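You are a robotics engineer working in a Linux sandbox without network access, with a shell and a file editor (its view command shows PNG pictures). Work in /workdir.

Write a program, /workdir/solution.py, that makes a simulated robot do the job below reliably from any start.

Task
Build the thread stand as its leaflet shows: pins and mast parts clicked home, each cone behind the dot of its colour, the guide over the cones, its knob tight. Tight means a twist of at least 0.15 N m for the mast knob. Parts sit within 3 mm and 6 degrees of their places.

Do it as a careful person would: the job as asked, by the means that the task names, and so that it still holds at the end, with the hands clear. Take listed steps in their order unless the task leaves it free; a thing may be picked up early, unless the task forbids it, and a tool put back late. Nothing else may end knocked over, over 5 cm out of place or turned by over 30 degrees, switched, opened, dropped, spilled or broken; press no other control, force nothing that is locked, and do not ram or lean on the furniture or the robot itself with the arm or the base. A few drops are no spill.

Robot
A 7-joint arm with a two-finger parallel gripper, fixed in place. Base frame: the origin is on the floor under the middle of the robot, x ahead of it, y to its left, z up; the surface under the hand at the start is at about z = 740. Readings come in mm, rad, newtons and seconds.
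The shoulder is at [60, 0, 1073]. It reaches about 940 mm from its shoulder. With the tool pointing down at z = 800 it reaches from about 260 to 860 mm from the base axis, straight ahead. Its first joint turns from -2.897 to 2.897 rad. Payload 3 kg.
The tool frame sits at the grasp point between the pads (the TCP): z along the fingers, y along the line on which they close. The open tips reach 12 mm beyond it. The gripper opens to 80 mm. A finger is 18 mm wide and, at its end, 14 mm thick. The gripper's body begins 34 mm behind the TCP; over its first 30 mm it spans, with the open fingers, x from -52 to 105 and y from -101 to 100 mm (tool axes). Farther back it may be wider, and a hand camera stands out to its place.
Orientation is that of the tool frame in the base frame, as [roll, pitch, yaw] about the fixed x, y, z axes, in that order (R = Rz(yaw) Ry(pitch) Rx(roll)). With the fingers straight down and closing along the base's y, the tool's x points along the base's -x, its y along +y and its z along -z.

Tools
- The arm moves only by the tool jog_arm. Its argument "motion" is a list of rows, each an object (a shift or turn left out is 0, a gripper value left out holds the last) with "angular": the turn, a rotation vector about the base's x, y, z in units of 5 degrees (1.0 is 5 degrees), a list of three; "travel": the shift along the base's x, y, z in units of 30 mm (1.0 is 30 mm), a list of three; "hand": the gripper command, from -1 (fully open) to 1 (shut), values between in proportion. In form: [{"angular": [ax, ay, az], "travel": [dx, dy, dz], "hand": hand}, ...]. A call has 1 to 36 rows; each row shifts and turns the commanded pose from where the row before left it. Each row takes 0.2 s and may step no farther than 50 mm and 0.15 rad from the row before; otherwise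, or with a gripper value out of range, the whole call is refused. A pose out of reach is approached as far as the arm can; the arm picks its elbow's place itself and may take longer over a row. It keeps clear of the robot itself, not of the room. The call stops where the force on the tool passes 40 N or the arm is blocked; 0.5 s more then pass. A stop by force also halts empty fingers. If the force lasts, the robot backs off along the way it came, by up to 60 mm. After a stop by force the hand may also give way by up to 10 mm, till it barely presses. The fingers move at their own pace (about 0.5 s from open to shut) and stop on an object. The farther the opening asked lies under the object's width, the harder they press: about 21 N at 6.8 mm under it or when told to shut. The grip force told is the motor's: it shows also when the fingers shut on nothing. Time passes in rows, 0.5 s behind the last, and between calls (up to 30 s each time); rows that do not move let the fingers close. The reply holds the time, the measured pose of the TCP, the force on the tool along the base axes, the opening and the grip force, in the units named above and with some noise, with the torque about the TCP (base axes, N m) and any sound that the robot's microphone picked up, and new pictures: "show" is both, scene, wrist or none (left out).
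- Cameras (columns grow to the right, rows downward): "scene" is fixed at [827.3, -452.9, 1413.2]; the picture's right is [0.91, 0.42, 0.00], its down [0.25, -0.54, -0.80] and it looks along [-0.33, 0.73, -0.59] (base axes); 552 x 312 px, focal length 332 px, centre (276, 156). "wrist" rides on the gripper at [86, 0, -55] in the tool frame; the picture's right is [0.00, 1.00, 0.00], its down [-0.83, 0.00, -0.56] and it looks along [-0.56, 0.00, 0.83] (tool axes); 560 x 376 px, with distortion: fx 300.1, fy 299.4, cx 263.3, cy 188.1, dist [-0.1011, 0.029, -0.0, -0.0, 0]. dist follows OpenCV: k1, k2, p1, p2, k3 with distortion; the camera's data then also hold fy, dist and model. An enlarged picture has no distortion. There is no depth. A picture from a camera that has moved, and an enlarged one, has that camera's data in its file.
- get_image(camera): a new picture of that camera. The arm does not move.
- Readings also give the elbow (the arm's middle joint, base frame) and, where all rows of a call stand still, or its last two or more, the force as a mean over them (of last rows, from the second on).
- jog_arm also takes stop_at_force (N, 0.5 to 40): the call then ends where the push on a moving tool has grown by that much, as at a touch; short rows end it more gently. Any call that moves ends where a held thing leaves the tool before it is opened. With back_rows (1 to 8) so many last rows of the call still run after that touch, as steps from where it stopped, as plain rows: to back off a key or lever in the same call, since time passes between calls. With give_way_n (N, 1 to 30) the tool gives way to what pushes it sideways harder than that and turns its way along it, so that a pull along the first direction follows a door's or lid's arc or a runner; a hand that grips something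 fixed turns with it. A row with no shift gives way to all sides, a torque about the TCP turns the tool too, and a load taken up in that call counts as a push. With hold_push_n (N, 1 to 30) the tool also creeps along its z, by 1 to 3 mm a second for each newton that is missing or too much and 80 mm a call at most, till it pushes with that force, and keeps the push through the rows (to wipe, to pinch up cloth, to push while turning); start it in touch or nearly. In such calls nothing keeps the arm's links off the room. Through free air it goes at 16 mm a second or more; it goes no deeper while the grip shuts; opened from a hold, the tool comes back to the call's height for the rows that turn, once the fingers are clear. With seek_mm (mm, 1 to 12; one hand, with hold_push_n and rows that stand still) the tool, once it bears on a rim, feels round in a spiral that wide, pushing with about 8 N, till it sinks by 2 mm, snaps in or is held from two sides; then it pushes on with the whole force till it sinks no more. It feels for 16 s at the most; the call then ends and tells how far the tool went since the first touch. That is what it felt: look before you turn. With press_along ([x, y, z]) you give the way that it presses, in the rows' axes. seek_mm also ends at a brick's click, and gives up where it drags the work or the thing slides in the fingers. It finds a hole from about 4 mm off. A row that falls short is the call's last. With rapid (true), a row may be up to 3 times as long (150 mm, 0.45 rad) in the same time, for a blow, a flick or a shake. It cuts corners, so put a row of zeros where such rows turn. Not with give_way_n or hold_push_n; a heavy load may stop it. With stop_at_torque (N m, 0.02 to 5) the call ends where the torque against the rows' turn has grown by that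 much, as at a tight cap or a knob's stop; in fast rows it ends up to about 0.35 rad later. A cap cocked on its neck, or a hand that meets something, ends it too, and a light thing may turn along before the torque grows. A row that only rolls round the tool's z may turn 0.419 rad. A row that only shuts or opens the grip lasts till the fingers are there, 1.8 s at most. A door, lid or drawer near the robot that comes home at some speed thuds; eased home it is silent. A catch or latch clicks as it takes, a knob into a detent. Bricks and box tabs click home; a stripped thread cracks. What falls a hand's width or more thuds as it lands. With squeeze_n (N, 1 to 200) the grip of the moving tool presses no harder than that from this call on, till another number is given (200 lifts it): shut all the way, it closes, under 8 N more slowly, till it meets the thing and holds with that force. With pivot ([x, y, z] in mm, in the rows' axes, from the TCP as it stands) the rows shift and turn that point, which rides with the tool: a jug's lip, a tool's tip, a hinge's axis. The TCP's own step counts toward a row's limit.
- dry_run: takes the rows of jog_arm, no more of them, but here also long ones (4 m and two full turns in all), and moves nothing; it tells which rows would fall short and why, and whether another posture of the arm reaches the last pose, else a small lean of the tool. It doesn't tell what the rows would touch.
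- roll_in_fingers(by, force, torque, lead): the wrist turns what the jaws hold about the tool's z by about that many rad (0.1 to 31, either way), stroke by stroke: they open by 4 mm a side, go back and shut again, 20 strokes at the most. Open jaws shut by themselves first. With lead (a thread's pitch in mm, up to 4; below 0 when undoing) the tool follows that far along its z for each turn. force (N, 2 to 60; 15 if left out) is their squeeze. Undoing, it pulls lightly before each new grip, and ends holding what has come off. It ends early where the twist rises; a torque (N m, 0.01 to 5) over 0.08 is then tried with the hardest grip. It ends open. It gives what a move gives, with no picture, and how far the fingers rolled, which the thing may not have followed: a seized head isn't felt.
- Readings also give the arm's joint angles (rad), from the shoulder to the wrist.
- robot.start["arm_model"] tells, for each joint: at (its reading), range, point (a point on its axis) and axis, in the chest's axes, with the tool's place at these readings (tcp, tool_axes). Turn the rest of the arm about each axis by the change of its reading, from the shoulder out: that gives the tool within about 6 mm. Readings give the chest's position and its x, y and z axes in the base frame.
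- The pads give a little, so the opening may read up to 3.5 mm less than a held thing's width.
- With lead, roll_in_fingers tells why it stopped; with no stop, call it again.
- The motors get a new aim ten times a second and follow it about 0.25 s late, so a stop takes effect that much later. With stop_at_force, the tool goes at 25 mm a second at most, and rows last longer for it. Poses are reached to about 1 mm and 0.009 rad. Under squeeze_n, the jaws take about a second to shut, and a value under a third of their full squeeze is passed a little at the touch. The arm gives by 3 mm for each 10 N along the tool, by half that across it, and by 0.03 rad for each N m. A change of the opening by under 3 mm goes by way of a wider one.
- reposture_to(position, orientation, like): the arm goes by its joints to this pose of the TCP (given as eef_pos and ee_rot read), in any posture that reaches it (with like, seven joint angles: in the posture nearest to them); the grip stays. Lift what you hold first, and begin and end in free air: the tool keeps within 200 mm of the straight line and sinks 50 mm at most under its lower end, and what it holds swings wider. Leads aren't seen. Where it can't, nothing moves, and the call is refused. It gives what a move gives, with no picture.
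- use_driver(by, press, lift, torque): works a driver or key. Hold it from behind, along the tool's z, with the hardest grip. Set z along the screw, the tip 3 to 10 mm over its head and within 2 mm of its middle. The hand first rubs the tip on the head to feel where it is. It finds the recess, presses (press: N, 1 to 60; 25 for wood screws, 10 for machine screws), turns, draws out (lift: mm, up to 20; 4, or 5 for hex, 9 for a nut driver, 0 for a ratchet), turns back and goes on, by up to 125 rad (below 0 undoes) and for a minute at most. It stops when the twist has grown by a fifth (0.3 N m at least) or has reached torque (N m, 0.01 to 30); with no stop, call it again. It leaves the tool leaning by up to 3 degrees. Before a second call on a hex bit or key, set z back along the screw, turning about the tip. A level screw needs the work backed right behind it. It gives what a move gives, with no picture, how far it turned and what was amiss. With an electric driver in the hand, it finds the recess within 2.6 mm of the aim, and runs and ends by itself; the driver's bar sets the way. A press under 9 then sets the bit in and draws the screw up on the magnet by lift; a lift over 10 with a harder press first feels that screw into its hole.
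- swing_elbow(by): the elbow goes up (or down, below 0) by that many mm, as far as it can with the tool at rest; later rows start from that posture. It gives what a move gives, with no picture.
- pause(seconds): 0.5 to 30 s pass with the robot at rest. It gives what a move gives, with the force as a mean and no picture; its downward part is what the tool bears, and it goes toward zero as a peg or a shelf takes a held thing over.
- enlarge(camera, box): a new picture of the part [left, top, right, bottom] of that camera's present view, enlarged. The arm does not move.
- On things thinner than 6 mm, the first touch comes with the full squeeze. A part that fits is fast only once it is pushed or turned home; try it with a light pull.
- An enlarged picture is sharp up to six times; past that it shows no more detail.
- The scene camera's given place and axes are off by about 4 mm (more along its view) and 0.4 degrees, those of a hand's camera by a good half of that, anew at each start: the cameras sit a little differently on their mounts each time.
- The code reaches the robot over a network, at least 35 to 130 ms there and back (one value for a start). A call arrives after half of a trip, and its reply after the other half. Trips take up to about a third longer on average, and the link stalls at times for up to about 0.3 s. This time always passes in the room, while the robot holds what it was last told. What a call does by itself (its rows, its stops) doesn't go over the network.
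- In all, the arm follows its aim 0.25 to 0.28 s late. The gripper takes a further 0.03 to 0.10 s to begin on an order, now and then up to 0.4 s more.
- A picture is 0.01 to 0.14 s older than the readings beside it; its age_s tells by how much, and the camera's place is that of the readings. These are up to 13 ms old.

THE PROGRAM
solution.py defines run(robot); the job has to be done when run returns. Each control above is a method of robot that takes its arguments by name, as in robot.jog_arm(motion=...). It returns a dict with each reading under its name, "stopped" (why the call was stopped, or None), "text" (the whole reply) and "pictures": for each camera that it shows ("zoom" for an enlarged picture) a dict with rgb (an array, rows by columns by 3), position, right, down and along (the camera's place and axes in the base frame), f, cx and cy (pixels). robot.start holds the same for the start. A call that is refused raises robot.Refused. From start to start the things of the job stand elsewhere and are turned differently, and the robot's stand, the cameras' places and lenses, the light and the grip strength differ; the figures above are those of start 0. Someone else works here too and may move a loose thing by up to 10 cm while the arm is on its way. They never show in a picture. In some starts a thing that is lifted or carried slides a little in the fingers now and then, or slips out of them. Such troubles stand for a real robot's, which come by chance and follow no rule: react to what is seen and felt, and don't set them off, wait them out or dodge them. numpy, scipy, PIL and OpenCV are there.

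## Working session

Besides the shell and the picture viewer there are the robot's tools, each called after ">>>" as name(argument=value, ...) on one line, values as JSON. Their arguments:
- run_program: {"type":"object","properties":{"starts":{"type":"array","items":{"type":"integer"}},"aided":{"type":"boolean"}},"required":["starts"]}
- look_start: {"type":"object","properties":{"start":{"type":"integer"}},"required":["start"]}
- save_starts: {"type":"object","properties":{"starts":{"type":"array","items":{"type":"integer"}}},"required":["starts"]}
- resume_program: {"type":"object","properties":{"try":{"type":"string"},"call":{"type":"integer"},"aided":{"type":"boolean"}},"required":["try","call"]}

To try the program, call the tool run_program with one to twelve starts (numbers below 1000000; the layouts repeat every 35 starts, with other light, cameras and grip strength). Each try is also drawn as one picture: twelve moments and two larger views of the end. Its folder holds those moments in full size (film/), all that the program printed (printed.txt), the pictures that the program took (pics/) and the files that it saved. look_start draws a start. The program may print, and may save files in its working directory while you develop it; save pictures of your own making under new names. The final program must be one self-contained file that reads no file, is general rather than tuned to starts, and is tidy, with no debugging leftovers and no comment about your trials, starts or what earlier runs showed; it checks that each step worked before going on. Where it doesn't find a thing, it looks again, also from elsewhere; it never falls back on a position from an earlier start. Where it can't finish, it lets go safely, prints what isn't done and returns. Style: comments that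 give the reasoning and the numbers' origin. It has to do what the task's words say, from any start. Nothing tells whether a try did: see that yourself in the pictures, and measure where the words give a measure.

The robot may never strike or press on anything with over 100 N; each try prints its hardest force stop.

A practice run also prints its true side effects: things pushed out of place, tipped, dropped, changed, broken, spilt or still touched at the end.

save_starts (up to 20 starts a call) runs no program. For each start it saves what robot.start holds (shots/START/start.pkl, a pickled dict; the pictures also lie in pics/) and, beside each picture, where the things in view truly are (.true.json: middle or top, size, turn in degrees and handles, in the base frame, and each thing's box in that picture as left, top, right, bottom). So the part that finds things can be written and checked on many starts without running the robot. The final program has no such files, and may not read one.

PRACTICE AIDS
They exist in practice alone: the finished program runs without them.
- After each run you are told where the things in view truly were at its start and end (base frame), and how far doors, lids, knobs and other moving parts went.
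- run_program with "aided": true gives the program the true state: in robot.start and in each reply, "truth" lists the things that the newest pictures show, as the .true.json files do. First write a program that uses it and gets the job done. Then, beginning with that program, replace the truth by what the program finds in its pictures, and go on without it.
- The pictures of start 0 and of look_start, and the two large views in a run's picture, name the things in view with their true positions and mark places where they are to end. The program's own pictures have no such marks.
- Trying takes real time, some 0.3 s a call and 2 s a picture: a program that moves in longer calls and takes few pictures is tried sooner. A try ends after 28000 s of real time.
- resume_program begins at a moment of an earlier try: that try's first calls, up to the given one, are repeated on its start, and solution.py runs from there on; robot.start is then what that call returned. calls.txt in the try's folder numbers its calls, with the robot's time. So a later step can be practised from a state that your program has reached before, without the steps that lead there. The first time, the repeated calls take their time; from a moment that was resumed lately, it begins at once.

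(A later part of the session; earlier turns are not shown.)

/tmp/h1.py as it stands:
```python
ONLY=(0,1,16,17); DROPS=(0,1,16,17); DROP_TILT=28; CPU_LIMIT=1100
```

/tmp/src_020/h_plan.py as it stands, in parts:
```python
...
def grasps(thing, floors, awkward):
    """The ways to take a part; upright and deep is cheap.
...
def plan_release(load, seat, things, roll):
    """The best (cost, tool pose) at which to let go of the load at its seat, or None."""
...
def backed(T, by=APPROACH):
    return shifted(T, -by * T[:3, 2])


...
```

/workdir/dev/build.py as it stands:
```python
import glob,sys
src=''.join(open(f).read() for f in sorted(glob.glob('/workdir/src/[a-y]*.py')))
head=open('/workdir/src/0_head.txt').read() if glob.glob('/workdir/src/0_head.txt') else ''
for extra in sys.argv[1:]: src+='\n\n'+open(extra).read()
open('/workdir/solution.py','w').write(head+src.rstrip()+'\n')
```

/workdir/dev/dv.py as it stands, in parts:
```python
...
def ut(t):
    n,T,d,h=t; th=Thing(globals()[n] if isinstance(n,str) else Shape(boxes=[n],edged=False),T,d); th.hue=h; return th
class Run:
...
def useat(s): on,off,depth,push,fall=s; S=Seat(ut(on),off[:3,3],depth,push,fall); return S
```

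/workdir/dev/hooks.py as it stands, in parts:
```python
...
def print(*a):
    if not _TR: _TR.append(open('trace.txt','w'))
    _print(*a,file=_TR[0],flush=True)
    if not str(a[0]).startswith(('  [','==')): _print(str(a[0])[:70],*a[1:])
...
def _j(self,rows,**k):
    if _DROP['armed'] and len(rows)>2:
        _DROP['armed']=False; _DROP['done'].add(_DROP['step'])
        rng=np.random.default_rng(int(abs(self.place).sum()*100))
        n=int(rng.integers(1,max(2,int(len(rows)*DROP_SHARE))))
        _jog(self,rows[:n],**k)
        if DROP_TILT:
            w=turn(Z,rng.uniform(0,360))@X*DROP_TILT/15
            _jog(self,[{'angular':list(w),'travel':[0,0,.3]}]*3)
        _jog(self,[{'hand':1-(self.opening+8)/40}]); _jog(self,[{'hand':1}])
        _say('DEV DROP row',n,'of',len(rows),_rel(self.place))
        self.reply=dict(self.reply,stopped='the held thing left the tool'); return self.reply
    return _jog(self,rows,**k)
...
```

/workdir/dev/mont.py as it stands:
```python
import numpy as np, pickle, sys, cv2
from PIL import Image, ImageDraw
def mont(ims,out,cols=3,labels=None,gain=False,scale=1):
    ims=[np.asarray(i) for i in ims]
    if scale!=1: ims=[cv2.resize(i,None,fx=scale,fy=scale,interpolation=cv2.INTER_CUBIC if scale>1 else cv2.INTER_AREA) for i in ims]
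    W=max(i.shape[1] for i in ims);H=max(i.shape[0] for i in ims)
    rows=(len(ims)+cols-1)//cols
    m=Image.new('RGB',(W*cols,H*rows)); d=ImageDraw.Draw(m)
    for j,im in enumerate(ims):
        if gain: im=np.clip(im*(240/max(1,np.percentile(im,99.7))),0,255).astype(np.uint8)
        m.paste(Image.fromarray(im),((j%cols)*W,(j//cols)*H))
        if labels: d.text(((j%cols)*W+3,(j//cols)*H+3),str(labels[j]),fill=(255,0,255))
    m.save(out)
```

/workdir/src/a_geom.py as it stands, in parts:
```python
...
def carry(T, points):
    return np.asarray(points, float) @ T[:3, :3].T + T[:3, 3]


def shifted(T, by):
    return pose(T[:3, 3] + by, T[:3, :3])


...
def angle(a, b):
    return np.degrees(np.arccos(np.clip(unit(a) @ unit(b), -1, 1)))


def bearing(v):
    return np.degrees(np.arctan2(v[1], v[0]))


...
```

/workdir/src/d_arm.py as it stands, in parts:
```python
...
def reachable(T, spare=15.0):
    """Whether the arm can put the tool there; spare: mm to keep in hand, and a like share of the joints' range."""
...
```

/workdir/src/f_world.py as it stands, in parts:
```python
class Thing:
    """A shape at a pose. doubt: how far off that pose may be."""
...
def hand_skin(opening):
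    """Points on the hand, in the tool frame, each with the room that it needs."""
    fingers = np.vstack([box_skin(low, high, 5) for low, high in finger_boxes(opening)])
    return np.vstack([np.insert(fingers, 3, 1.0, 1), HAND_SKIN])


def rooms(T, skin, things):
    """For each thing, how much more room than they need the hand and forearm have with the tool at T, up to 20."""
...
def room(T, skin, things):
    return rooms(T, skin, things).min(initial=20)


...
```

>>> run_program(starts=[1,2,3,5], aided=true)

```text
start 1: the program ran to its end; ended at 319 s after 228 calls; force stops 0; side effects: none; picture: runs/021_start1/film.png
truly, at the start (base frame, mm): cone holder middle [633.0, 60.0, 766.0], turned -55.0 degrees; yellow thread cone middle [342.0, 424.0, 786.0], turned -45.0 degrees; spool cap middle [493.0, 466.0, 752.0], turned 96.0 degrees; cone holder middle [767.0, -60.0, 764.0], turned -65.0 degrees; green thread cone middle [339.0, 548.0, 786.0], turned -45.0 degrees; spool cap middle [245.0, 405.0, 755.0], turned 10.0 degrees; cone holder middle [546.0, 24.0, 766.0], turned -160.0 degrees; red thread cone middle [402.0, 484.0, 786.0], turned -45.0 degrees; spool cap middle [448.0, 683.0, 746.0], turned -115.0 degrees; cone holder middle [625.0, -89.0, 766.0], turned -81.0 degrees; blue thread cone middle [254.0, 487.0, 786.0], turned -54.0 degrees; spool cap middle [152.0, 474.0, 753.0], turned 70.0 degrees; thread guide middle [423.0, 151.0, 756.0], turned 169.0 degrees; spool pin middle [719.0, 186.0, 810.0], turned -45.0 degrees; spool pin middle [754.0, 151.0, 810.0], turned -45.0 degrees; spool pin middle [790.0, 115.0, 810.0], turned -45.0 degrees
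truly, at the end (base frame, mm): cone holder middle [633.0, 60.0, 766.0], turned -55.0 degrees; yellow thread cone middle [342.0, 424.0, 786.0], turned -45.0 degrees; spool cap middle [494.0, 467.0, 752.0], turned 96.0 degrees; cone holder middle [768.0, -60.0, 764.0], turned -65.0 degrees; green thread cone middle [339.0, 548.0, 786.0], turned -45.0 degrees; spool cap middle [245.0, 405.0, 755.0], turned 10.0 degrees; cone holder middle [546.0, 24.0, 766.0], turned -160.0 degrees; red thread cone middle [402.0, 485.0, 786.0], turned -45.0 degrees; spool cap middle [448.0, 683.0, 746.0], turned -115.0 degrees; cone holder middle [625.0, -89.0, 766.0], turned -81.0 degrees; blue thread cone middle [254.0, 487.0, 786.0], turned -54.0 degrees; spool cap middle [151.0, 474.0, 753.0], turned 70.0 degrees; thread guide middle [423.0, 151.0, 756.0], turned 169.0 degrees; spool pin middle [455.0, 344.0, 817.0], turned -15.0 degrees; spool pin middle [502.0, 298.0, 816.0], turned -28.0 degrees; spool pin middle [790.0, 115.0, 810.0], turned -45.0 degrees
pin: row 1 steps farther than a row can; nothing moved
pin: row 1 steps farther than a row can; nothing moved
black mast: row 1 steps farther than a row can; nothing moved
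mast extension: row 1 steps farther than a row can; nothing moved
The thread stand is built.

start 2: the program ran to its end; ended at 317 s after 226 calls; force stops 0; side effects: none; picture: runs/021_start2/film.png
truly, at the start (base frame, mm): cone holder middle [586.0, 91.0, 766.0], turned -70.0 degrees; yellow thread cone middle [307.0, 601.0, 786.0], turned -45.0 degrees; spool cap middle [247.0, 765.0, 755.0], turned 22.0 degrees; cone holder middle [571.0, 257.0, 766.0], turned -71.0 degrees; green thread cone middle [303.0, 725.0, 786.0], turned -45.0 degrees; cone holder middle [726.0, 103.0, 763.0], turned 136.0 degrees; red thread cone middle [377.0, 670.0, 786.0], turned -66.0 degrees; spool cap middle [313.0, 334.0, 750.0], turned -78.0 degrees; cone holder middle [825.0, 189.0, 762.0], turned -19.0 degrees; blue thread cone middle [243.0, 665.0, 786.0], turned -45.0 degrees; spool cap middle [366.0, 768.0, 746.0], turned -158.0 degrees; thread guide middle [397.0, 359.0, 756.0], turned -45.0 degrees; spool pin middle [684.0, 363.0, 810.0], turned -45.0 degrees; spool pin middle [719.0, 328.0, 810.0], turned -45.0 degrees; spool pin middle [754.0, 292.0, 810.0], turned -45.0 degrees; spool pin middle [790.0, 257.0, 810.0], turned -45.0 degrees
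truly, at the end (base frame, mm): cone holder middle [586.0, 91.0, 766.0], turned -70.0 degrees; yellow thread cone middle [307.0, 601.0, 786.0], turned -45.0 degrees; spool cap middle [247.0, 765.0, 755.0], turned 22.0 degrees; cone holder middle [571.0, 257.0, 766.0], turned -71.0 degrees; green thread cone middle [303.0, 725.0, 786.0], turned -45.0 degrees; cone holder middle [726.0, 103.0, 763.0], turned 136.0 degrees; red thread cone middle [378.0, 670.0, 786.0], turned -66.0 degrees; spool cap middle [313.0, 334.0, 750.0], turned -78.0 degrees; cone holder middle [826.0, 189.0, 762.0], turned -19.0 degrees; blue thread cone middle [243.0, 665.0, 786.0], turned -45.0 degrees; spool cap middle [366.0, 768.0, 746.0], turned -158.0 degrees; thread guide middle [397.0, 359.0, 756.0], turned -45.0 degrees; spool pin middle [422.0, 522.0, 817.0], turned -18.0 degrees; spool pin middle [468.0, 475.0, 817.0], turned -64.0 degrees; spool pin middle [755.0, 292.0, 810.0], turned -45.0 degrees; spool pin middle [790.0, 257.0, 810.0], turned -45.0 degrees
pin: row 1 steps farther than a row can; nothing moved
pin: row 1 steps farther than a row can; nothing moved
black mast: row 1 steps farther than a row can; nothing moved
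mast extension: row 1 steps farther than a row can; nothing moved
The thread stand is built.

start 3: the program ran to its end; ended at 280 s after 205 calls; force stops 0; side effects: none; picture: runs/021_start3/film.png
truly, at the start (base frame, mm): cone holder middle [822.0, 304.0, 757.0], turned -58.0 degrees; yellow thread cone middle [307.0, 530.0, 786.0], turned -45.0 degrees; cone holder middle [708.0, 56.0, 766.0], turned 71.0 degrees; green thread cone middle [289.0, 667.0, 786.0], turned 38.0 degrees; cone holder middle [507.0, 162.0, 766.0], turned -21.0 degrees; red thread cone middle [367.0, 591.0, 786.0], turned -45.0 degrees; spool cap middle [245.0, 376.0, 755.0], turned -125.0 degrees; cone holder middle [838.0, 91.0, 757.0], turned -13.0 degrees; blue thread cone middle [243.0, 594.0, 786.0], turned -45.0 degrees; spool cap middle [225.0, 467.0, 755.0], turned 76.0 degrees; thread guide middle [397.0, 288.0, 756.0], turned -45.0 degrees; spool pin middle [684.0, 292.0, 810.0], turned -45.0 degrees; spool pin middle [719.0, 257.0, 810.0], turned -45.0 degrees; spool pin middle [754.0, 221.0, 810.0], turned -45.0 degrees; spool pin middle [790.0, 186.0, 810.0], turned -45.0 degrees; black mast middle [666.0, 218.0, 819.0], turned -45.0 degrees
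truly, at the end (base frame, mm): cone holder middle [822.0, 304.0, 757.0], turned -58.0 degrees; yellow thread cone middle [307.0, 530.0, 786.0], turned -45.0 degrees; spool cap middle [443.0, 722.0, 746.0], turned 42.0 degrees; cone holder middle [708.0, 56.0, 766.0], turned 71.0 degrees; green thread cone middle [289.0, 667.0, 786.0], turned 38.0 degrees; spool cap middle [129.0, 649.0, 746.0], turned -80.0 degrees; cone holder middle [507.0, 162.0, 766.0], turned -21.0 degrees; red thread cone middle [367.0, 591.0, 786.0], turned -45.0 degrees; spool cap middle [245.0, 376.0, 755.0], turned -125.0 degrees; cone holder middle [838.0, 91.0, 757.0], turned -13.0 degrees; blue thread cone middle [243.0, 594.0, 786.0], turned -45.0 degrees; spool cap middle [226.0, 467.0, 755.0], turned 76.0 degrees; thread guide middle [397.0, 288.0, 756.0], turned -45.0 degrees; spool pin middle [419.0, 451.0, 817.0], turned -14.0 degrees; spool pin middle [466.0, 403.0, 817.0], turned -40.0 degrees; spool pin middle [755.0, 222.0, 810.0], turned -45.0 degrees
pin: row 1 steps farther than a row can; nothing moved
pin: row 1 steps farther than a row can; nothing moved
black mast: row 1 steps farther than a row can; nothing moved
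mast extension: row 1 steps farther than a row can; nothing moved
The thread stand is built.

start 5: the program ran to its end; ended at 276 s after 204 calls; force stops 0; side effects: none; picture: runs/021_start5/film.png
truly, at the start (base frame, mm): cone holder middle [803.0, -130.0, 757.0], turned 110.0 degrees; yellow thread cone middle [307.0, 389.0, 786.0], turned -45.0 degrees; cone holder middle [628.0, 27.0, 766.0], turned -157.0 degrees; green thread cone middle [317.0, 499.0, 786.0], turned 16.0 degrees; spool cap middle [477.0, 448.0, 746.0], turned -42.0 degrees; cone holder middle [697.0, -60.0, 766.0], turned 22.0 degrees; red thread cone middle [367.0, 449.0, 786.0], turned -45.0 degrees; spool cap middle [166.0, 435.0, 755.0], turned -70.0 degrees; cone holder middle [496.0, 21.0, 766.0], turned -7.0 degrees; blue thread cone middle [243.0, 453.0, 786.0], turned -45.0 degrees; spool cap middle [358.0, 71.0, 746.0], turned -77.0 degrees; thread guide middle [397.0, 147.0, 756.0], turned -45.0 degrees; spool pin middle [684.0, 151.0, 810.0], turned -45.0 degrees; spool pin middle [719.0, 115.0, 810.0], turned -45.0 degrees; spool pin middle [754.0, 80.0, 810.0], turned -45.0 degrees; spool pin middle [790.0, 45.0, 810.0], turned -45.0 degrees
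truly, at the end (base frame, mm): cone holder middle [803.0, -130.0, 757.0], turned 110.0 degrees; yellow thread cone middle [307.0, 389.0, 786.0], turned -45.0 degrees; cone holder middle [628.0, 27.0, 766.0], turned -157.0 degrees; green thread cone middle [317.0, 499.0, 786.0], turned 16.0 degrees; spool cap middle [477.0, 448.0, 746.0], turned -42.0 degrees; cone holder middle [697.0, -60.0, 766.0], turned 22.0 degrees; red thread cone middle [367.0, 449.0, 786.0], turned -45.0 degrees; spool cap middle [166.0, 435.0, 755.0], turned -70.0 degrees; cone holder middle [496.0, 21.0, 766.0], turned -7.0 degrees; blue thread cone middle [243.0, 453.0, 786.0], turned -45.0 degrees; spool cap middle [358.0, 71.0, 746.0], turned -77.0 degrees; thread guide middle [397.0, 147.0, 756.0], turned -45.0 degrees; spool pin middle [419.0, 310.0, 817.0], turned -15.0 degrees; spool pin middle [466.0, 263.0, 817.0], turned -48.0 degrees; spool pin middle [755.0, 80.0, 810.0], turned -45.0 degrees; spool pin middle [790.0, 45.0, 810.0], turned -45.0 degrees
pin: row 1 steps farther than a row can; nothing moved
pin: row 1 steps farther than a row can; nothing moved
black mast: row 1 steps farther than a row can; nothing moved
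mast extension: row 1 steps farther than a row can; nothing moved
The thread stand is built.
```

```bash
cd /workdir && sed -i "s|DROP_TILT/15|DROP_TILT/20|; s|'travel':\[0,0,.3\]}\]\*3|'travel':[0,0,.2]}]*4|" dev/hooks.py && grep -n "DROP_TILT" -A1 dev/hooks.py | head; python3 dev/build.py dev/hooks.py /tmp/h1.py
```

```text
118:        if DROP_TILT:
119:            w=turn(Z,rng.uniform(0,360))@X*DROP_TILT/20
120-            _jog(self,[{'angular':list(w),'travel':[0,0,.2]}]*4)
--
126:DROP_SHARE=0.8; DROP_TILT=0; ONLY=()
127-_build=Job.build
```

>>> run_program(starts=[1,2,3,5], aided=true)

```text
start 1: the program ran to its end; ended at 1385 s after 650 calls; force stops 0; side effects: none; picture: runs/022_start1/film.png
truly, at the start (base frame, mm): cone holder middle [633.0, 60.0, 766.0], turned -55.0 degrees; yellow thread cone middle [342.0, 424.0, 786.0], turned -45.0 degrees; spool cap middle [493.0, 466.0, 752.0], turned 96.0 degrees; cone holder middle [767.0, -60.0, 764.0], turned -65.0 degrees; green thread cone middle [339.0, 548.0, 786.0], turned -45.0 degrees; spool cap middle [245.0, 405.0, 755.0], turned 10.0 degrees; cone holder middle [546.0, 24.0, 766.0], turned -160.0 degrees; red thread cone middle [402.0, 484.0, 786.0], turned -45.0 degrees; spool cap middle [448.0, 683.0, 746.0], turned -115.0 degrees; cone holder middle [625.0, -89.0, 766.0], turned -81.0 degrees; blue thread cone middle [254.0, 487.0, 786.0], turned -54.0 degrees; spool cap middle [152.0, 474.0, 753.0], turned 70.0 degrees; thread guide middle [423.0, 151.0, 756.0], turned 169.0 degrees; spool pin middle [719.0, 186.0, 810.0], turned -45.0 degrees; spool pin middle [754.0, 151.0, 810.0], turned -45.0 degrees; spool pin middle [790.0, 115.0, 810.0], turned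 -45.0 degrees
truly, at the end (base frame, mm): cone holder middle [633.0, 60.0, 766.0], turned -55.0 degrees; yellow thread cone middle [342.0, 424.0, 786.0], turned -45.0 degrees; spool cap middle [493.0, 467.0, 752.0], turned 96.0 degrees; cone holder middle [768.0, -60.0, 764.0], turned -65.0 degrees; green thread cone middle [339.0, 548.0, 786.0], turned -45.0 degrees; spool cap middle [245.0, 405.0, 755.0], turned 10.0 degrees; cone holder middle [546.0, 24.0, 766.0], turned -160.0 degrees; red thread cone middle [402.0, 484.0, 786.0], turned -45.0 degrees; cone holder middle [625.0, -89.0, 766.0], turned -81.0 degrees; blue thread cone middle [254.0, 487.0, 786.0], turned -54.0 degrees; spool cap middle [151.0, 474.0, 753.0], turned 70.0 degrees; thread guide middle [423.0, 151.0, 756.0], turned 169.0 degrees; spool pin middle [785.0, 248.0, 745.0], turned -132.0 degrees; spool pin middle [455.0, 345.0, 816.0], turned -14.0 degrees; spool pin middle [502.0, 298.0, 816.0], turned 6.0 degrees; spool pin middle [825.0, 80.0, 810.0], turned -45.0 degrees
that can be taken
mast extension: it is not where it was
CRASH Traceback (most recent call last):
  File "solution.py", line 2206, in run
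    try: _run(_Robot(robot))
         ~~~~^^^^^^^^^^^^^^^
  File "solution.py", line 2062, in run
    job.build()
    ~~~~~~~~~^^
  File "solution.py", line 2200, in _b
    for k in ONLY: self.fit(self.steps[k])
                   ~~~~~~~~^^^^^^^^^^^^^^^
  File "solution.py", line 2166, in _f
    print('==',_DROP['step'],step.part.name,step.dot,'cpu %.0f'%_time.process_time()); r=_fit(self,step)
                                                                                         ~~~~^^^^^^^^^^^
  File "solution.py", line 1933, in fit
    if not self.persist(step.part, attempt, 14):
           ~~~~~~~~~~~~^^^^^^^^^^^^^^^^^^^^^^^^
  File "solution.py", line 1895, in persist
    if attempt():
       ~~~~~~~^^
  File "solution.py", line 1916, in attempt
    thing, seat, grasp = self.choose(step)
                         ~~~~~~~~~~~^^^^^^
  File "solution.py", line 1596, in choose
    bench.hunt(step.part)
    ~~~~~~~~~~^^^^^^^^^^^
  File "solution.py", line 1523, in hunt
    self.take_stock(self.look_around(self.last_seen), self.spots(self.last_seen, 190), [part], fallen=True)
                    ~~~~~~~~~~~~~~~~^^^^^^^^^^^^^^^^
  File "solution.py", line 1516, in look_around
    self.go_see(centre[None], 310, dip, [centre - view.eye for view in views])
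    ~~~~~~~~~~~^^^^^^^^^^^^^^^^^^^^^^^^^^^^^^^^^^^^^^^^^^^^^^^^^^^^^^^^^^^^^^^
  File "solution.py", line 1358, in go_see
    return self.travel(T, opening)
           ~~~~~~~~~~~^^^^^^^^^^^^
  File "solution.py", line 1336, in travel
    self.arm.move(*way, opening=opening, step=step if len(way) == 1 else 45.0)
    ~~~~~~~~~~~~~^^^^^^^^^^^^^^^^^^^^^^^^^^^^^^^^^^^^^^^^^^^^^^^^^^^^^^^^^^^^^
  File "solution.py", line 644, in move
    stopped = self.follow(poses, **options)
  File "solution.py", line 635, in follow
    if self.jog(rows[first:first + 36], **options)["stopped"]:
       ~~~~~~~~^^^^^^^^^^^^^^^^^^^^^^^^^^^^^^^^^^^
  File "solution.py", line 2193, in _j
    return _jog(self,rows,**k)
  File "solution.py", line 616, in jog
    return self.note(self.robot.jog_arm(motion=rows, **options))
                     ~~~~~~~~~~~~~~~~~~^^^^^^^^^^^^^^^^^^^^^^^^
  File "solution.py", line 2155, in g
    if _time.process_time()>CPU_LIMIT: raise RuntimeError('dev cpu limit')
                                       ^^^^^^^^^^^^^^^^^^^^^^^^^^^^^^^^^^^
RuntimeError: dev cpu limit

start 2: the program ran to its end; ended at 1139 s after 526 calls; force stops 0; side effects: none; picture: runs/022_start2/film.png
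truly, at the start (base frame, mm): cone holder middle [586.0, 91.0, 766.0], turned -70.0 degrees; yellow thread cone middle [307.0, 601.0, 786.0], turned -45.0 degrees; spool cap middle [247.0, 765.0, 755.0], turned 22.0 degrees; cone holder middle [571.0, 257.0, 766.0], turned -71.0 degrees; green thread cone middle [303.0, 725.0, 786.0], turned -45.0 degrees; cone holder middle [726.0, 103.0, 763.0], turned 136.0 degrees; red thread cone middle [377.0, 670.0, 786.0], turned -66.0 degrees; spool cap middle [313.0, 334.0, 750.0], turned -78.0 degrees; cone holder middle [825.0, 189.0, 762.0], turned -19.0 degrees; blue thread cone middle [243.0, 665.0, 786.0], turned -45.0 degrees; spool cap middle [366.0, 768.0, 746.0], turned -158.0 degrees; thread guide middle [397.0, 359.0, 756.0], turned -45.0 degrees; spool pin middle [684.0, 363.0, 810.0], turned -45.0 degrees; spool pin middle [719.0, 328.0, 810.0], turned -45.0 degrees; spool pin middle [754.0, 292.0, 810.0], turned -45.0 degrees; spool pin middle [790.0, 257.0, 810.0], turned -45.0 degrees
truly, at the end (base frame, mm): cone holder middle [586.0, 91.0, 766.0], turned -70.0 degrees; yellow thread cone middle [307.0, 601.0, 786.0], turned -45.0 degrees; spool cap middle [247.0, 765.0, 755.0], turned 22.0 degrees; cone holder middle [571.0, 257.0, 766.0], turned -71.0 degrees; green thread cone middle [303.0, 725.0, 786.0], turned -45.0 degrees; cone holder middle [726.0, 103.0, 763.0], turned 136.0 degrees; red thread cone middle [377.0, 670.0, 786.0], turned -66.0 degrees; spool cap middle [313.0, 334.0, 750.0], turned -78.0 degrees; cone holder middle [826.0, 189.0, 762.0], turned -19.0 degrees; blue thread cone middle [243.0, 665.0, 786.0], turned -45.0 degrees; spool cap middle [366.0, 768.0, 746.0],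 turned -158.0 degrees; thread guide middle [397.0, 359.0, 756.0], turned -45.0 degrees; spool pin middle [593.0, 377.0, 777.0], turned -27.0 degrees; spool pin middle [419.0, 522.0, 816.0], turned -13.0 degrees; spool pin middle [682.0, 358.0, 773.0], turned 48.0 degrees; spool pin middle [466.0, 475.0, 816.0], turned -3.0 degrees
pin: the held thing left the tool
pin: the held thing left the tool
black mast: the held thing left the tool
black mast: none is found that can be taken
black mast: none is found that can be taken
black mast: none is found that can be taken
black mast: none is found that can be taken
black mast: none is found that can be taken
black mast: none is found that can be taken
black mast: none is found that can be taken
mast extension: it is not where it was
mast extension: no place to look from
mast extension: no place to look from
mast extension: no place to look from
mast extension: no place to look from
mast extension: no place to look from
mast extension: no place to look from
mast extension: no place to look from
mast extension: no place to look from
mast extension: no place to look from
mast extension: no place to look from
mast extension: no place to look from
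mast extension: no place to look from
mast extension: no place to look from
Not done: the mast extension could not be seated. Still to be fitted:

start 3: the program ran to its end; ended at 698 s after 371 calls; force stops 0; side effects: none; picture: runs/022_start3/film.png
truly, at the start (base frame, mm): cone holder middle [822.0, 304.0, 757.0], turned -58.0 degrees; yellow thread cone middle [307.0, 530.0, 786.0], turned -45.0 degrees; cone holder middle [708.0, 56.0, 766.0], turned 71.0 degrees; green thread cone middle [289.0, 667.0, 786.0], turned 38.0 degrees; cone holder middle [507.0, 162.0, 766.0], turned -21.0 degrees; red thread cone middle [367.0, 591.0, 786.0], turned -45.0 degrees; spool cap middle [245.0, 376.0, 755.0], turned -125.0 degrees; cone holder middle [838.0, 91.0, 757.0], turned -13.0 degrees; blue thread cone middle [243.0, 594.0, 786.0], turned -45.0 degrees; spool cap middle [225.0, 467.0, 755.0], turned 76.0 degrees; thread guide middle [397.0, 288.0, 756.0], turned -45.0 degrees; spool pin middle [684.0, 292.0, 810.0], turned -45.0 degrees; spool pin middle [719.0, 257.0, 810.0], turned -45.0 degrees; spool pin middle [754.0, 221.0, 810.0], turned -45.0 degrees; spool pin middle [790.0, 186.0, 810.0], turned -45.0 degrees; black mast middle [666.0, 218.0, 819.0], turned -45.0 degrees
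truly, at the end (base frame, mm): cone holder middle [822.0, 304.0, 757.0], turned -58.0 degrees; yellow thread cone middle [307.0, 530.0, 786.0], turned -45.0 degrees; cone holder middle [708.0, 56.0, 766.0], turned 71.0 degrees; green thread cone middle [289.0, 667.0, 786.0], turned 38.0 degrees; spool cap middle [129.0, 649.0, 746.0], turned -80.0 degrees; cone holder middle [507.0, 162.0, 766.0], turned -21.0 degrees; red thread cone middle [367.0, 591.0, 786.0], turned -45.0 degrees; spool cap middle [245.0, 376.0, 755.0], turned -125.0 degrees; cone holder middle [838.0, 91.0, 757.0], turned -13.0 degrees; blue thread cone middle [243.0, 594.0, 786.0], turned -45.0 degrees; spool cap middle [225.0, 467.0, 755.0], turned 76.0 degrees; thread guide middle [397.0, 288.0, 756.0], turned -45.0 degrees; spool pin middle [407.0, 382.0, 775.0], turned -161.0 degrees; spool pin middle [419.0, 451.0, 816.0], turned -21.0 degrees; spool pin middle [530.0, 351.0, 778.0], turned 46.0 degrees; spool pin middle [466.0, 404.0, 816.0], turned -8.0 degrees
pin: the held thing left the tool
pin: it is not where it was
pin: the held thing left the tool
black mast: the held thing left the tool
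mast extension: the held thing left the tool
mast extension: none is found that can be taken
mast extension: none is found that can be taken
mast extension: it sits askew in the fingers
The thread stand is built.

start 5: the program ran to its end; ended at 1135 s after 532 calls; force stops 0; side effects: none; picture: runs/022_start5/film.png
truly, at the start (base frame, mm): cone holder middle [803.0, -130.0, 757.0], turned 110.0 degrees; yellow thread cone middle [307.0, 389.0, 786.0], turned -45.0 degrees; cone holder middle [628.0, 27.0, 766.0], turned -157.0 degrees; green thread cone middle [317.0, 499.0, 786.0], turned 16.0 degrees; spool cap middle [477.0, 448.0, 746.0], turned -42.0 degrees; cone holder middle [697.0, -60.0, 766.0], turned 22.0 degrees; red thread cone middle [367.0, 449.0, 786.0], turned -45.0 degrees; spool cap middle [166.0, 435.0, 755.0], turned -70.0 degrees; cone holder middle [496.0, 21.0, 766.0], turned -7.0 degrees; blue thread cone middle [243.0, 453.0, 786.0], turned -45.0 degrees; spool cap middle [358.0, 71.0, 746.0], turned -77.0 degrees; thread guide middle [397.0, 147.0, 756.0], turned -45.0 degrees; spool pin middle [684.0, 151.0, 810.0], turned -45.0 degrees; spool pin middle [719.0, 115.0, 810.0], turned -45.0 degrees; spool pin middle [754.0, 80.0, 810.0], turned -45.0 degrees; spool pin middle [790.0, 45.0, 810.0], turned -45.0 degrees
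truly, at the end (base frame, mm): cone holder middle [803.0, -130.0, 757.0], turned 110.0 degrees; yellow thread cone middle [307.0, 389.0, 786.0], turned -45.0 degrees; cone holder middle [625.0, 24.0, 766.0], turned -153.0 degrees; green thread cone middle [317.0, 499.0, 786.0], turned 16.0 degrees; spool cap middle [477.0, 448.0, 746.0], turned -42.0 degrees; cone holder middle [697.0, -60.0, 766.0], turned 22.0 degrees; red thread cone middle [367.0, 449.0, 786.0], turned -45.0 degrees; spool cap middle [166.0, 435.0, 755.0], turned -70.0 degrees; cone holder middle [496.0, 21.0, 766.0], turned -7.0 degrees; blue thread cone middle [243.0, 453.0, 786.0], turned -45.0 degrees; spool cap middle [358.0, 71.0, 746.0], turned -77.0 degrees; thread guide middle [397.0, 147.0, 756.0], turned -45.0 degrees; spool pin middle [528.0, 253.0, 777.0], turned 105.0 degrees; spool pin middle [420.0, 309.0, 816.0], turned -16.0 degrees; spool pin middle [625.0, 374.0, 745.0], turned -124.0 degrees; spool pin middle [466.0, 263.0, 816.0], turned -15.0 degrees
pin: the held thing left the tool
pin: it can't be taken where it is
pin: the held thing left the tool
black mast: the held thing left the tool
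black mast: none is found that can be taken
mast extension: the held thing left the tool
mast extension: none is found that can be taken
mast extension: none is found that can be taken
mast extension: none is found that can be taken
mast extension: none is found that can be taken
mast extension: it can't be taken where it is
mast extension: none is found that can be taken
mast extension: it is not where it was
mast extension: it can't be taken where it is
mast extension: none is found that can be taken
mast extension: none is found that can be taken
CRASH Traceback (most recent call last):
  File "solution.py", line 2206, in run
    try: _run(_Robot(robot))
         ~~~~^^^^^^^^^^^^^^^
  File "solution.py", line 2062, in run
    job.build()
    ~~~~~~~~~^^
  File "solution.py", line 2200, in _b
    for k in ONLY: self.fit(self.steps[k])
                   ~~~~~~~~^^^^^^^^^^^^^^^
  File "solution.py", line 2166, in _f
    print('==',_DROP['step'],step.part.name,step.dot,'cpu %.0f'%_time.process_time()); r=_fit(self,step)
                                                                                         ~~~~^^^^^^^^^^^
  File "solution.py", line 1933, in fit
    if not self.persist(step.part, attempt, 14):
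           ~~~~~~~~~~~~^^^^^^^^^^^^^^^^^^^^^^^^
  File "solution.py", line 1894, in persist
    self.recover(part)
    ~~~~~~~~~~~~^^^^^^
  File "solution.py", line 1876, in recover
    arm.rest()
    ~~~~~~~~^^
  File "solution.py", line 621, in rest
    self.note(self.robot.pause(seconds=0.5))
              ~~~~~~~~~~~~~~~~^^^^^^^^^^^^^
  File "solution.py", line 2155, in g
    if _time.process_time()>CPU_LIMIT: raise RuntimeError('dev cpu limit')
                                       ^^^^^^^^^^^^^^^^^^^^^^^^^^^^^^^^^^^
RuntimeError: dev cpu limit
```

```bash
cd /workdir; for s in 1 2 3 5; do echo "#### $s"; grep -E "discover|DEV|^[a-z=]" runs/022_start$s/trace.txt | cut -c1-170 | awk '!s[substr($0,index($0,"]"))]++' | head -32; done
```

```text
#### 1
  [40 46s] discover 0 guide False 1/1 [(18, -160, -13, 0)] [78, 47, 43, 43] 32s
  [40 46s] discover 1 cone False 4/4 [(-339, -42, 17, 0), (-322, 61, 17, 0), (-232, 61, 17, 0), (-232, -24, 17, 0)] [81, 80, 74, 66, 40, 33, 32] 5s
  [40 46s] discover 2 cone holder False 4/4 [(330, -187, -3, 0), (410, -66, -5, 20), (194, -163, -3, 0), (231, -76, -3, 0)] [66, 66, 65, 65, 63, 63, 63] 10s
  [40 46s] discover 3 cap False 4/4 [(-155, 112, -17, 29), (-340, 234, -23, 0), (-287, -107, -15, 1), (-402, -124, -17, 31)] [77, 76, 73, 72, 67, 25, 18] 14s
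  [40 46s] discover 4 knob False 1/1 [(-175, -105, -14, 0)] [79, 57, 38, 37] 4s
== 0 pin None cpu 40
  [60 104s] DEV DROP row 1 of 7 [160.   65.  148.3]
pin: the held thing left the tool
  [72 121s] discover 12 pin True 1/1 [(206, 165, -26, 90)] [60, 54, 44, 38] 106s
== 1 pin None cpu 99
  [142 235s] DEV DROP row 2 of 8 [220.4  56.  148.8]
  [154 251s] discover 35 pin True 1/1 [(171, 17, 1, 77)] [51, 50, 49, 39] 56s
pin: it sits askew in the fingers
pin: it met its seat too early
== 16 black mast None cpu 148
  [274 428s] DEV DROP row 3 of 6 [123.   32.2 158.7]
black mast: the held thing left the tool
  [286 444s] discover 81 black mast True 1/1 [(119, -10, 13, 90)] [72, 60, 49, 45] 29s
  [301 493s] discover 93 black mast True 1/1 [(104, -20, 12, 90)] [72, 66, 57, 45] 51s
black mast: none is found that can be taken
== 17 mast extension None cpu 207
  [389 630s] DEV DROP row 4 of 8 [157.8  30.3 195.4]
mast extension: the held thing left the tool
  [401 651s] discover 117 mast extension True 1/1 [(234, 32, -13, 91)] [92, 73, 63, 35] 80s
  [417 710s] discover 129 mast extension True 1/1 [(235, 33, -15, 90)] [75, 56, 53, 30] 44s
mast extension: none is found that can be taken
  [435 764s] discover 141 mast extension True 1/1 [(216, 32, -15, 90)] [80, 59, 51, 37] 57s
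mast extension: it is not where it was
  [456 821s] discover 148 mast extension True 1/1 [(214, 32, -15, 90)] [76, 64, 49, 31] 43s
  [472 880s] discover 160 mast extension True 1/1 [(20, 46, 60, 0)] [68, 64, 60, 60] 47s
mast extension: the fingers met something
  [509 961s] discover 179 mast extension True 1/1 [(-42, 77, 8, 90)] [45, 42, 42, 41] 86s
#### 2
  [40 46s] discover 0 guide False 1/1 [(2, -129, -21, 0)] [84, 84, 58, 49] 40s
  [40 46s] discover 1 cone False 4/4 [(-323, -21, 9, 0), (-322, 64, 10, 0), (-231, 78, 10, 0), (-233, -21, 10, 0)] [80, 79, 74, 71, 59, 46, 33] 5s
  [40 46s] discover 2 cone holder False 4/4 [(325, -185, -11, 0), (197, -79, -10, 0), (415, -78, -13, 16), (425, 53, -14, 12)] [69, 68, 59, 59, 58, 56, 52] 9s
  [40 46s] discover 3 cap False 4/4 [(-404, -147, -25, 29), (-40, -205, -27, 18), (-308, 139, -31, 0), (-390, 53, -22, 2)] [77, 77, 77, 76, 76, 73, 73] 13s
  [40 46s] discover 4 knob False 1/1 [(-164, -101, -20, 0)] [74, 36, 34, 31] 2s
== 0 pin None cpu 44
  [69 112s] DEV DROP row 2 of 7 [116.3  55.8 142.5]
pin: the held thing left the tool
  [81 133s] discover 12 pin True 1/1 [(129, 24, 1, 90)] [51, 50, 39, 37] 110s
== 1 pin None cpu 106
  [142 242s] DEV DROP row 5 of 14 [219.6  58.4 154.5]
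  [154 259s] discover 35 pin True 1/1 [(204, 72, -2, 90)] [77, 75, 74, 72] 50s
== 16 black mast None cpu 145
  [213 361s] DEV DROP row 3 of 12 [241.1  11.  157.8]
black mast: the held thing left the tool
  [225 378s] discover 58 black mast True 1/1 [(239, 31, 3, 86)] [62, 57, 47, 43] 28s
  [240 433s] discover 70 black mast True 1/1 [(255, 24, 4, 94)] [69, 66, 51, 49] 30s
black mast: none is found that can be taken
  [258 487s] discover 82 black mast True 1/1 [(238, 31, 2, 86)] [68, 64, 48, 48] 52s
  [276 546s] discover 94 black mast True 1/1 [(215, 42, 1, 87)] [65, 62, 48, 47] 26s
  [294 602s] discover 106 black mast True 1/1 [(254, 24, 4, 94)] [68, 65, 51, 44] 27s
  [312 651s] discover 118 black mast True 1/1 [(204, 47, 0, 87)] [66, 62, 49, 45] 47s
  [330 705s] discover 130 black mast True 1/1 [(204, 47, 1, 87)] [64, 62, 48, 47] 18s
  [348 752s] discover 142 black mast True 0/1 [] [65, 61, 48, 47] 25s
  [372 799s] discover 143 black mast True 1/1 [(281, 13, 6, 94)] [62, 59, 48, 46] 73s
== 17 mast extension None cpu 401
mast extension: it is not where it was
  [444 924s] discover 159 mast extension True 0/1 [] [42, 30, 28, 27] 36s
  [468 982s] discover 160 mast extension True 0/1 [] [76, 32, 30, 29] 222s
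  [477 1026s] discover 161 mast extension True 0/1 [] [36, 30, 28, 22] 51s
  [501 1083s] discover 162 mast extension True 1/1 [(-304, 324, -35, 86)] [77, 59, 42, 42] 282s
mast extension: no place to look from
#### 3
  [40 42s] discover 0 guide False 1/1 [(-1, -135, -13, 0)] [75, 63, 63, 53] 36s
  [40 42s] discover 1 cone False 4/4 [(-345, 59, 17, 0), (-326, -25, 17, 0), (-235, 59, 17, 0), (-236, -26, 17, 0)] [72, 71, 67, 61, 46, 29, 23] 5s
  [40 42s] discover 2 cone holder False 4/4 [(383, -81, -3, 0), (290, 176, -12, 0), (451, 36, -12, 0), (166, -147, -3, 0)] [64, 61, 61, 58, 58, 58, 57] 8s
  [40 42s] discover 3 cap False 4/4 [(-249, -128, -14, 0), (-274, 205, -23, 0), (-445, -67, -23, 0), (-170, -179, -14, 0)] [73, 72, 71, 71, 71, 25, 17] 13s
  [40 42s] discover 4 knob False 1/1 [(-181, -116, -13, 0)] [65, 44, 42, 42] 5s
== 0 pin None cpu 41
  [62 99s] DEV DROP row 4 of 7 [ 27.9  28.5 154.3]
pin: the held thing left the tool
  [75 122s] discover 12 pin True 1/1 [(225, 14, 62, 0)] [62, 47, 45, 36] 130s
pin: it is not where it was
  [93 180s] discover 17 pin True 1/1 [(229, -8, 41, 0)] [44, 42, 27, 26] 31s
== 1 pin None cpu 154
  [152 282s] DEV DROP row 5 of 8 [ 91.7  23.9 155.6]
  [164 299s] discover 41 pin True 1/1 [(-59, -60, 7, 68)] [67, 63, 59, 55] 51s
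== 16 black mast None cpu 208
  [224 400s] DEV DROP row 3 of 6 [119.   28.5 159.7]
black mast: the held thing left the tool
== 17 mast extension None cpu 211
  [265 451s] DEV DROP row 9 of 15 [133.9  30.  259.7]
mast extension: the held thing left the tool
  [277 469s] discover 78 mast extension True 1/1 [(134, 132, -18, 98)] [79, 49, 48, 47] 78s
  [292 520s] discover 90 mast extension True 1/1 [(134, 133, -18, 98)] [80, 59, 55, 54] 50s
mast extension: none is found that can be taken
  [310 573s] discover 102 mast extension True 1/1 [(134, 113, -7, 81)] [84, 72, 64, 57] 69s
mast extension: it sits askew in the fingers
#### 5
  [40 47s] discover 0 guide False 1/1 [(-1, -130, -19, 0)] [80, 80, 67, 53] 33s
  [40 47s] discover 1 cone False 4/4 [(-326, -22, 12, 0), (-307, 63, 12, 0), (-236, 62, 13, 0), (-236, -23, 12, 0)] [78, 77, 75, 66, 36, 26, 23] 5s
  [40 47s] discover 2 cone holder False 4/4 [(157, -150, -9, 0), (482, -40, -18, 0), (247, -53, -9, 0), (356, -66, -9, 0)] [66, 66, 66, 66, 65, 65, 62] 6s
  [40 47s] discover 3 cap False 4/4 [(24, -212, -29, 0), (-157, 140, -28, 0), (-394, 23, -19, 0), (-368, -89, -20, 0)] [78, 78, 77, 76, 75, 75, 27] 14s
  [40 47s] discover 4 knob False 1/1 [(-156, -113, -18, 0)] [68, 34, 33, 32] 3s
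== 0 pin None cpu 38
  [67 109s] DEV DROP row 6 of 13 [ 70.6  42.9 178.6]
pin: the held thing left the tool
  [79 124s] discover 12 pin True 1/1 [(54, 15, 4, 87)] [58, 54, 52, 51] 123s
pin: it can't be taken where it is
== 1 pin None cpu 110
  [148 239s] DEV DROP row 5 of 8 [ 91.3  28.2 149.6]
  [162 259s] discover 42 pin True 1/1 [(-1, 191, -30, 90)] [67, 58, 56, 54] 76s
== 16 black mast None cpu 173
  [223 357s] DEV DROP row 8 of 13 [ 89.3  36.6 154.5]
black mast: the held thing left the tool
  [235 373s] discover 65 black mast True 1/1 [(77, -6, 6, 90)] [72, 64, 51, 51] 29s
  [250 417s] discover 77 black mast True 1/1 [(67, -19, 7, 90)] [72, 64, 55, 50] 40s
black mast: none is found that can be taken
== 17 mast extension None cpu 231
  [319 527s] DEV DROP row 3 of 8 [192.9  25.1 173.5]
mast extension: the held thing left the tool
  [331 547s] discover 104 mast extension True 1/1 [(229, -28, -21, 90)] [88, 77, 76, 71] 51s
  [346 596s] discover 116 mast extension True 1/1 [(209, -30, -21, 90)] [86, 77, 73, 69] 66s
mast extension: none is found that can be taken
  [364 648s] discover 128 mast extension True 1/1 [(10, 24, 2, 90)] [84, 80, 79, 71] 47s
  [382 707s] discover 140 mast extension True 1/1 [(17, 42, 4, 91)] [64, 47, 43, 43] 79s
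  [400 765s] discover 152 mast extension True 1/1 [(31, 57, 3, 90)] [57, 45, 42, 41] 67s
mast extension: it can't be taken where it is
  [424 827s] discover 168 mast extension True 1/1 [(2, 4, 3, 86)] [58, 55, 42, 40] 75s
mast extension: it is not where it was
  [442 877s] discover 174 mast extension True 0/1 [] [54, 50, 42, 40] 94s
```

```bash
cd /workdir && export OMP_NUM_THREADS=1 && cat > /tmp/p1.py <<'E'
exec(open('/workdir/dev/dv.py').read())
import collections
def why(R,i):
    e=R.log[i]; thing=ut(e['thing']); floors=[ut(t) for t in e['floors']]; others=[ut(t) for t in e['others']]
    seat=e['seat'] and useat(e['seat']); part=thing.shape; C=collections.Counter()
    opts=list(grasps(thing,floors,False))
    for g in opts:
        T=g.T; way=[T]+[backed(T,b) for b in (15,35,55)]+[shifted(T,Z*u) for u in (20,40)]
        if not all(reachable(U,5) for U in way): C['reach']+=1; continue
        skin=hand_skin(round(part.width+8))
        if room(T,skin,[Thing(part,thing.T)])<0: C['self']+=1; continue
        if room(T,skin,floors)<0: C['floor']+=1; continue
        r=np.min([rooms(U,skin,others) for U in way],0)
        if r.min()<0: C['hit '+getattr(others[r.argmin()].shape,'name','block')]+=1; continue
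        if seat and not plan_release(Thing(part,np.linalg.inv(T)@thing.T),seat,floors+others,0): C['release %d'%(g.way[1]//20*20)]+=1; continue
        C['ok %d'%(g.way[1]//20*20)]+=1
    print(i,part.name,carry(np.linalg.inv(R.frame),thing.middle).round(),'tilt %.0f yaw %.0f'%(angle(thing.T[:3,2],Z),bearing(R.frame[:3,:3].T@thing.T[:3,2])),'seat' if seat else '',len(opts),dict(C))
if __name__=='__main__':
  for s in (1,2,3,5):
    R=Run('022_start%d'%s); seen=[]; print('start',s)
    for i,e in enumerate(R.log):
        if e['k']=='plan' and e['thing'][1][2,2]<.7 and e['seat'] and e['seat'][3]:
            t=ut(e['thing'])
            if all(math.dist(t.middle,p)>12 for p in seen) and len(seen)<7: seen.append(t.middle); why(R,i)
E
python3 /tmp/p1.py
```

```text
start 1
13 pin [206. 165. -26.] tilt 90 yaw -177 seat 0 {}
36 pin [171.  17.   1.] tilt 77 yaw -154 seat 8 {'ok -80': 3, 'ok -60': 1, 'hit black mast': 2, 'ok 60': 2}
48 pin [ 323. -104.  -16.] tilt 90 yaw -45 seat 2 {'hit cone holder': 2}
49 pin [-197. -164.  -16.] tilt 90 yaw -0 seat 0 {}
50 pin [-297. -164.  -16.] tilt 90 yaw -0 seat 0 {}
51 pin [ 323. -124.  -16.] tilt 90 yaw -0 seat 2 {'hit cone holder': 2}
52 pin [ 303. -124.  -16.] tilt 90 yaw 45 seat 2 {'hit cone holder': 1, 'hit mast extension': 1}
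start 2
13 pin [129.  24.   1.] tilt 90 yaw -75 seat 0 {}
37 pin [204.  72.  -2.] tilt 90 yaw 3 seat 2 {'hit black mast': 2}
59 black mast [239.  31.   3.] tilt 86 yaw -24 seat 20 {'hit mast extension': 11, 'floor': 8, 'hit block': 1}
71 black mast [255.  24.   4.] tilt 94 yaw 156 seat 0 {}
95 black mast [215.  42.   1.] tilt 87 yaw -24 seat 20 {'hit mast extension': 9, 'floor': 11}
102 black mast [226.  37.   3.] tilt 90 yaw -23 seat 18 {'hit mast extension': 9, 'floor': 9}
119 black mast [204.  47.   0.] tilt 87 yaw -24 seat 18 {'hit mast extension': 8, 'floor': 10}
start 3
42 pin [-59. -60.   7.] tilt 68 yaw 96 seat 65 {'hit pin': 45, 'floor': 9, 'reach': 10, 'hit block': 1}
79 mast extension [134. 132. -18.] tilt 98 yaw 90 seat 0 {}
103 mast extension [134. 113.  -7.] tilt 81 yaw -91 seat 2 {'ok -80': 2}
start 5
13 pin [54. 15.  4.] tilt 87 yaw 61 seat 18 {'ok -80': 2, 'ok -60': 4, 'floor': 1, 'reach': 4, 'hit block': 1, 'ok 40': 3, 'ok 60': 2, 'release 60': 1}
44 pin [ -1. 191. -30.] tilt 90 yaw 11 seat 2 {'hit block': 2}
66 black mast [77. -6.  6.] tilt 90 yaw -127 seat 0 {}
78 black mast [ 67. -19.   7.] tilt 90 yaw 53 seat 18 {'hit pin': 9, 'floor': 7, 'reach': 2}
105 mast extension [229. -28. -21.] tilt 90 yaw 6 seat 0 {}
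117 mast extension [209. -30. -21.] tilt 90 yaw -174 seat 0 {}
129 mast extension [10. 24.  2.] tilt 90 yaw -120 seat 0 {}
```

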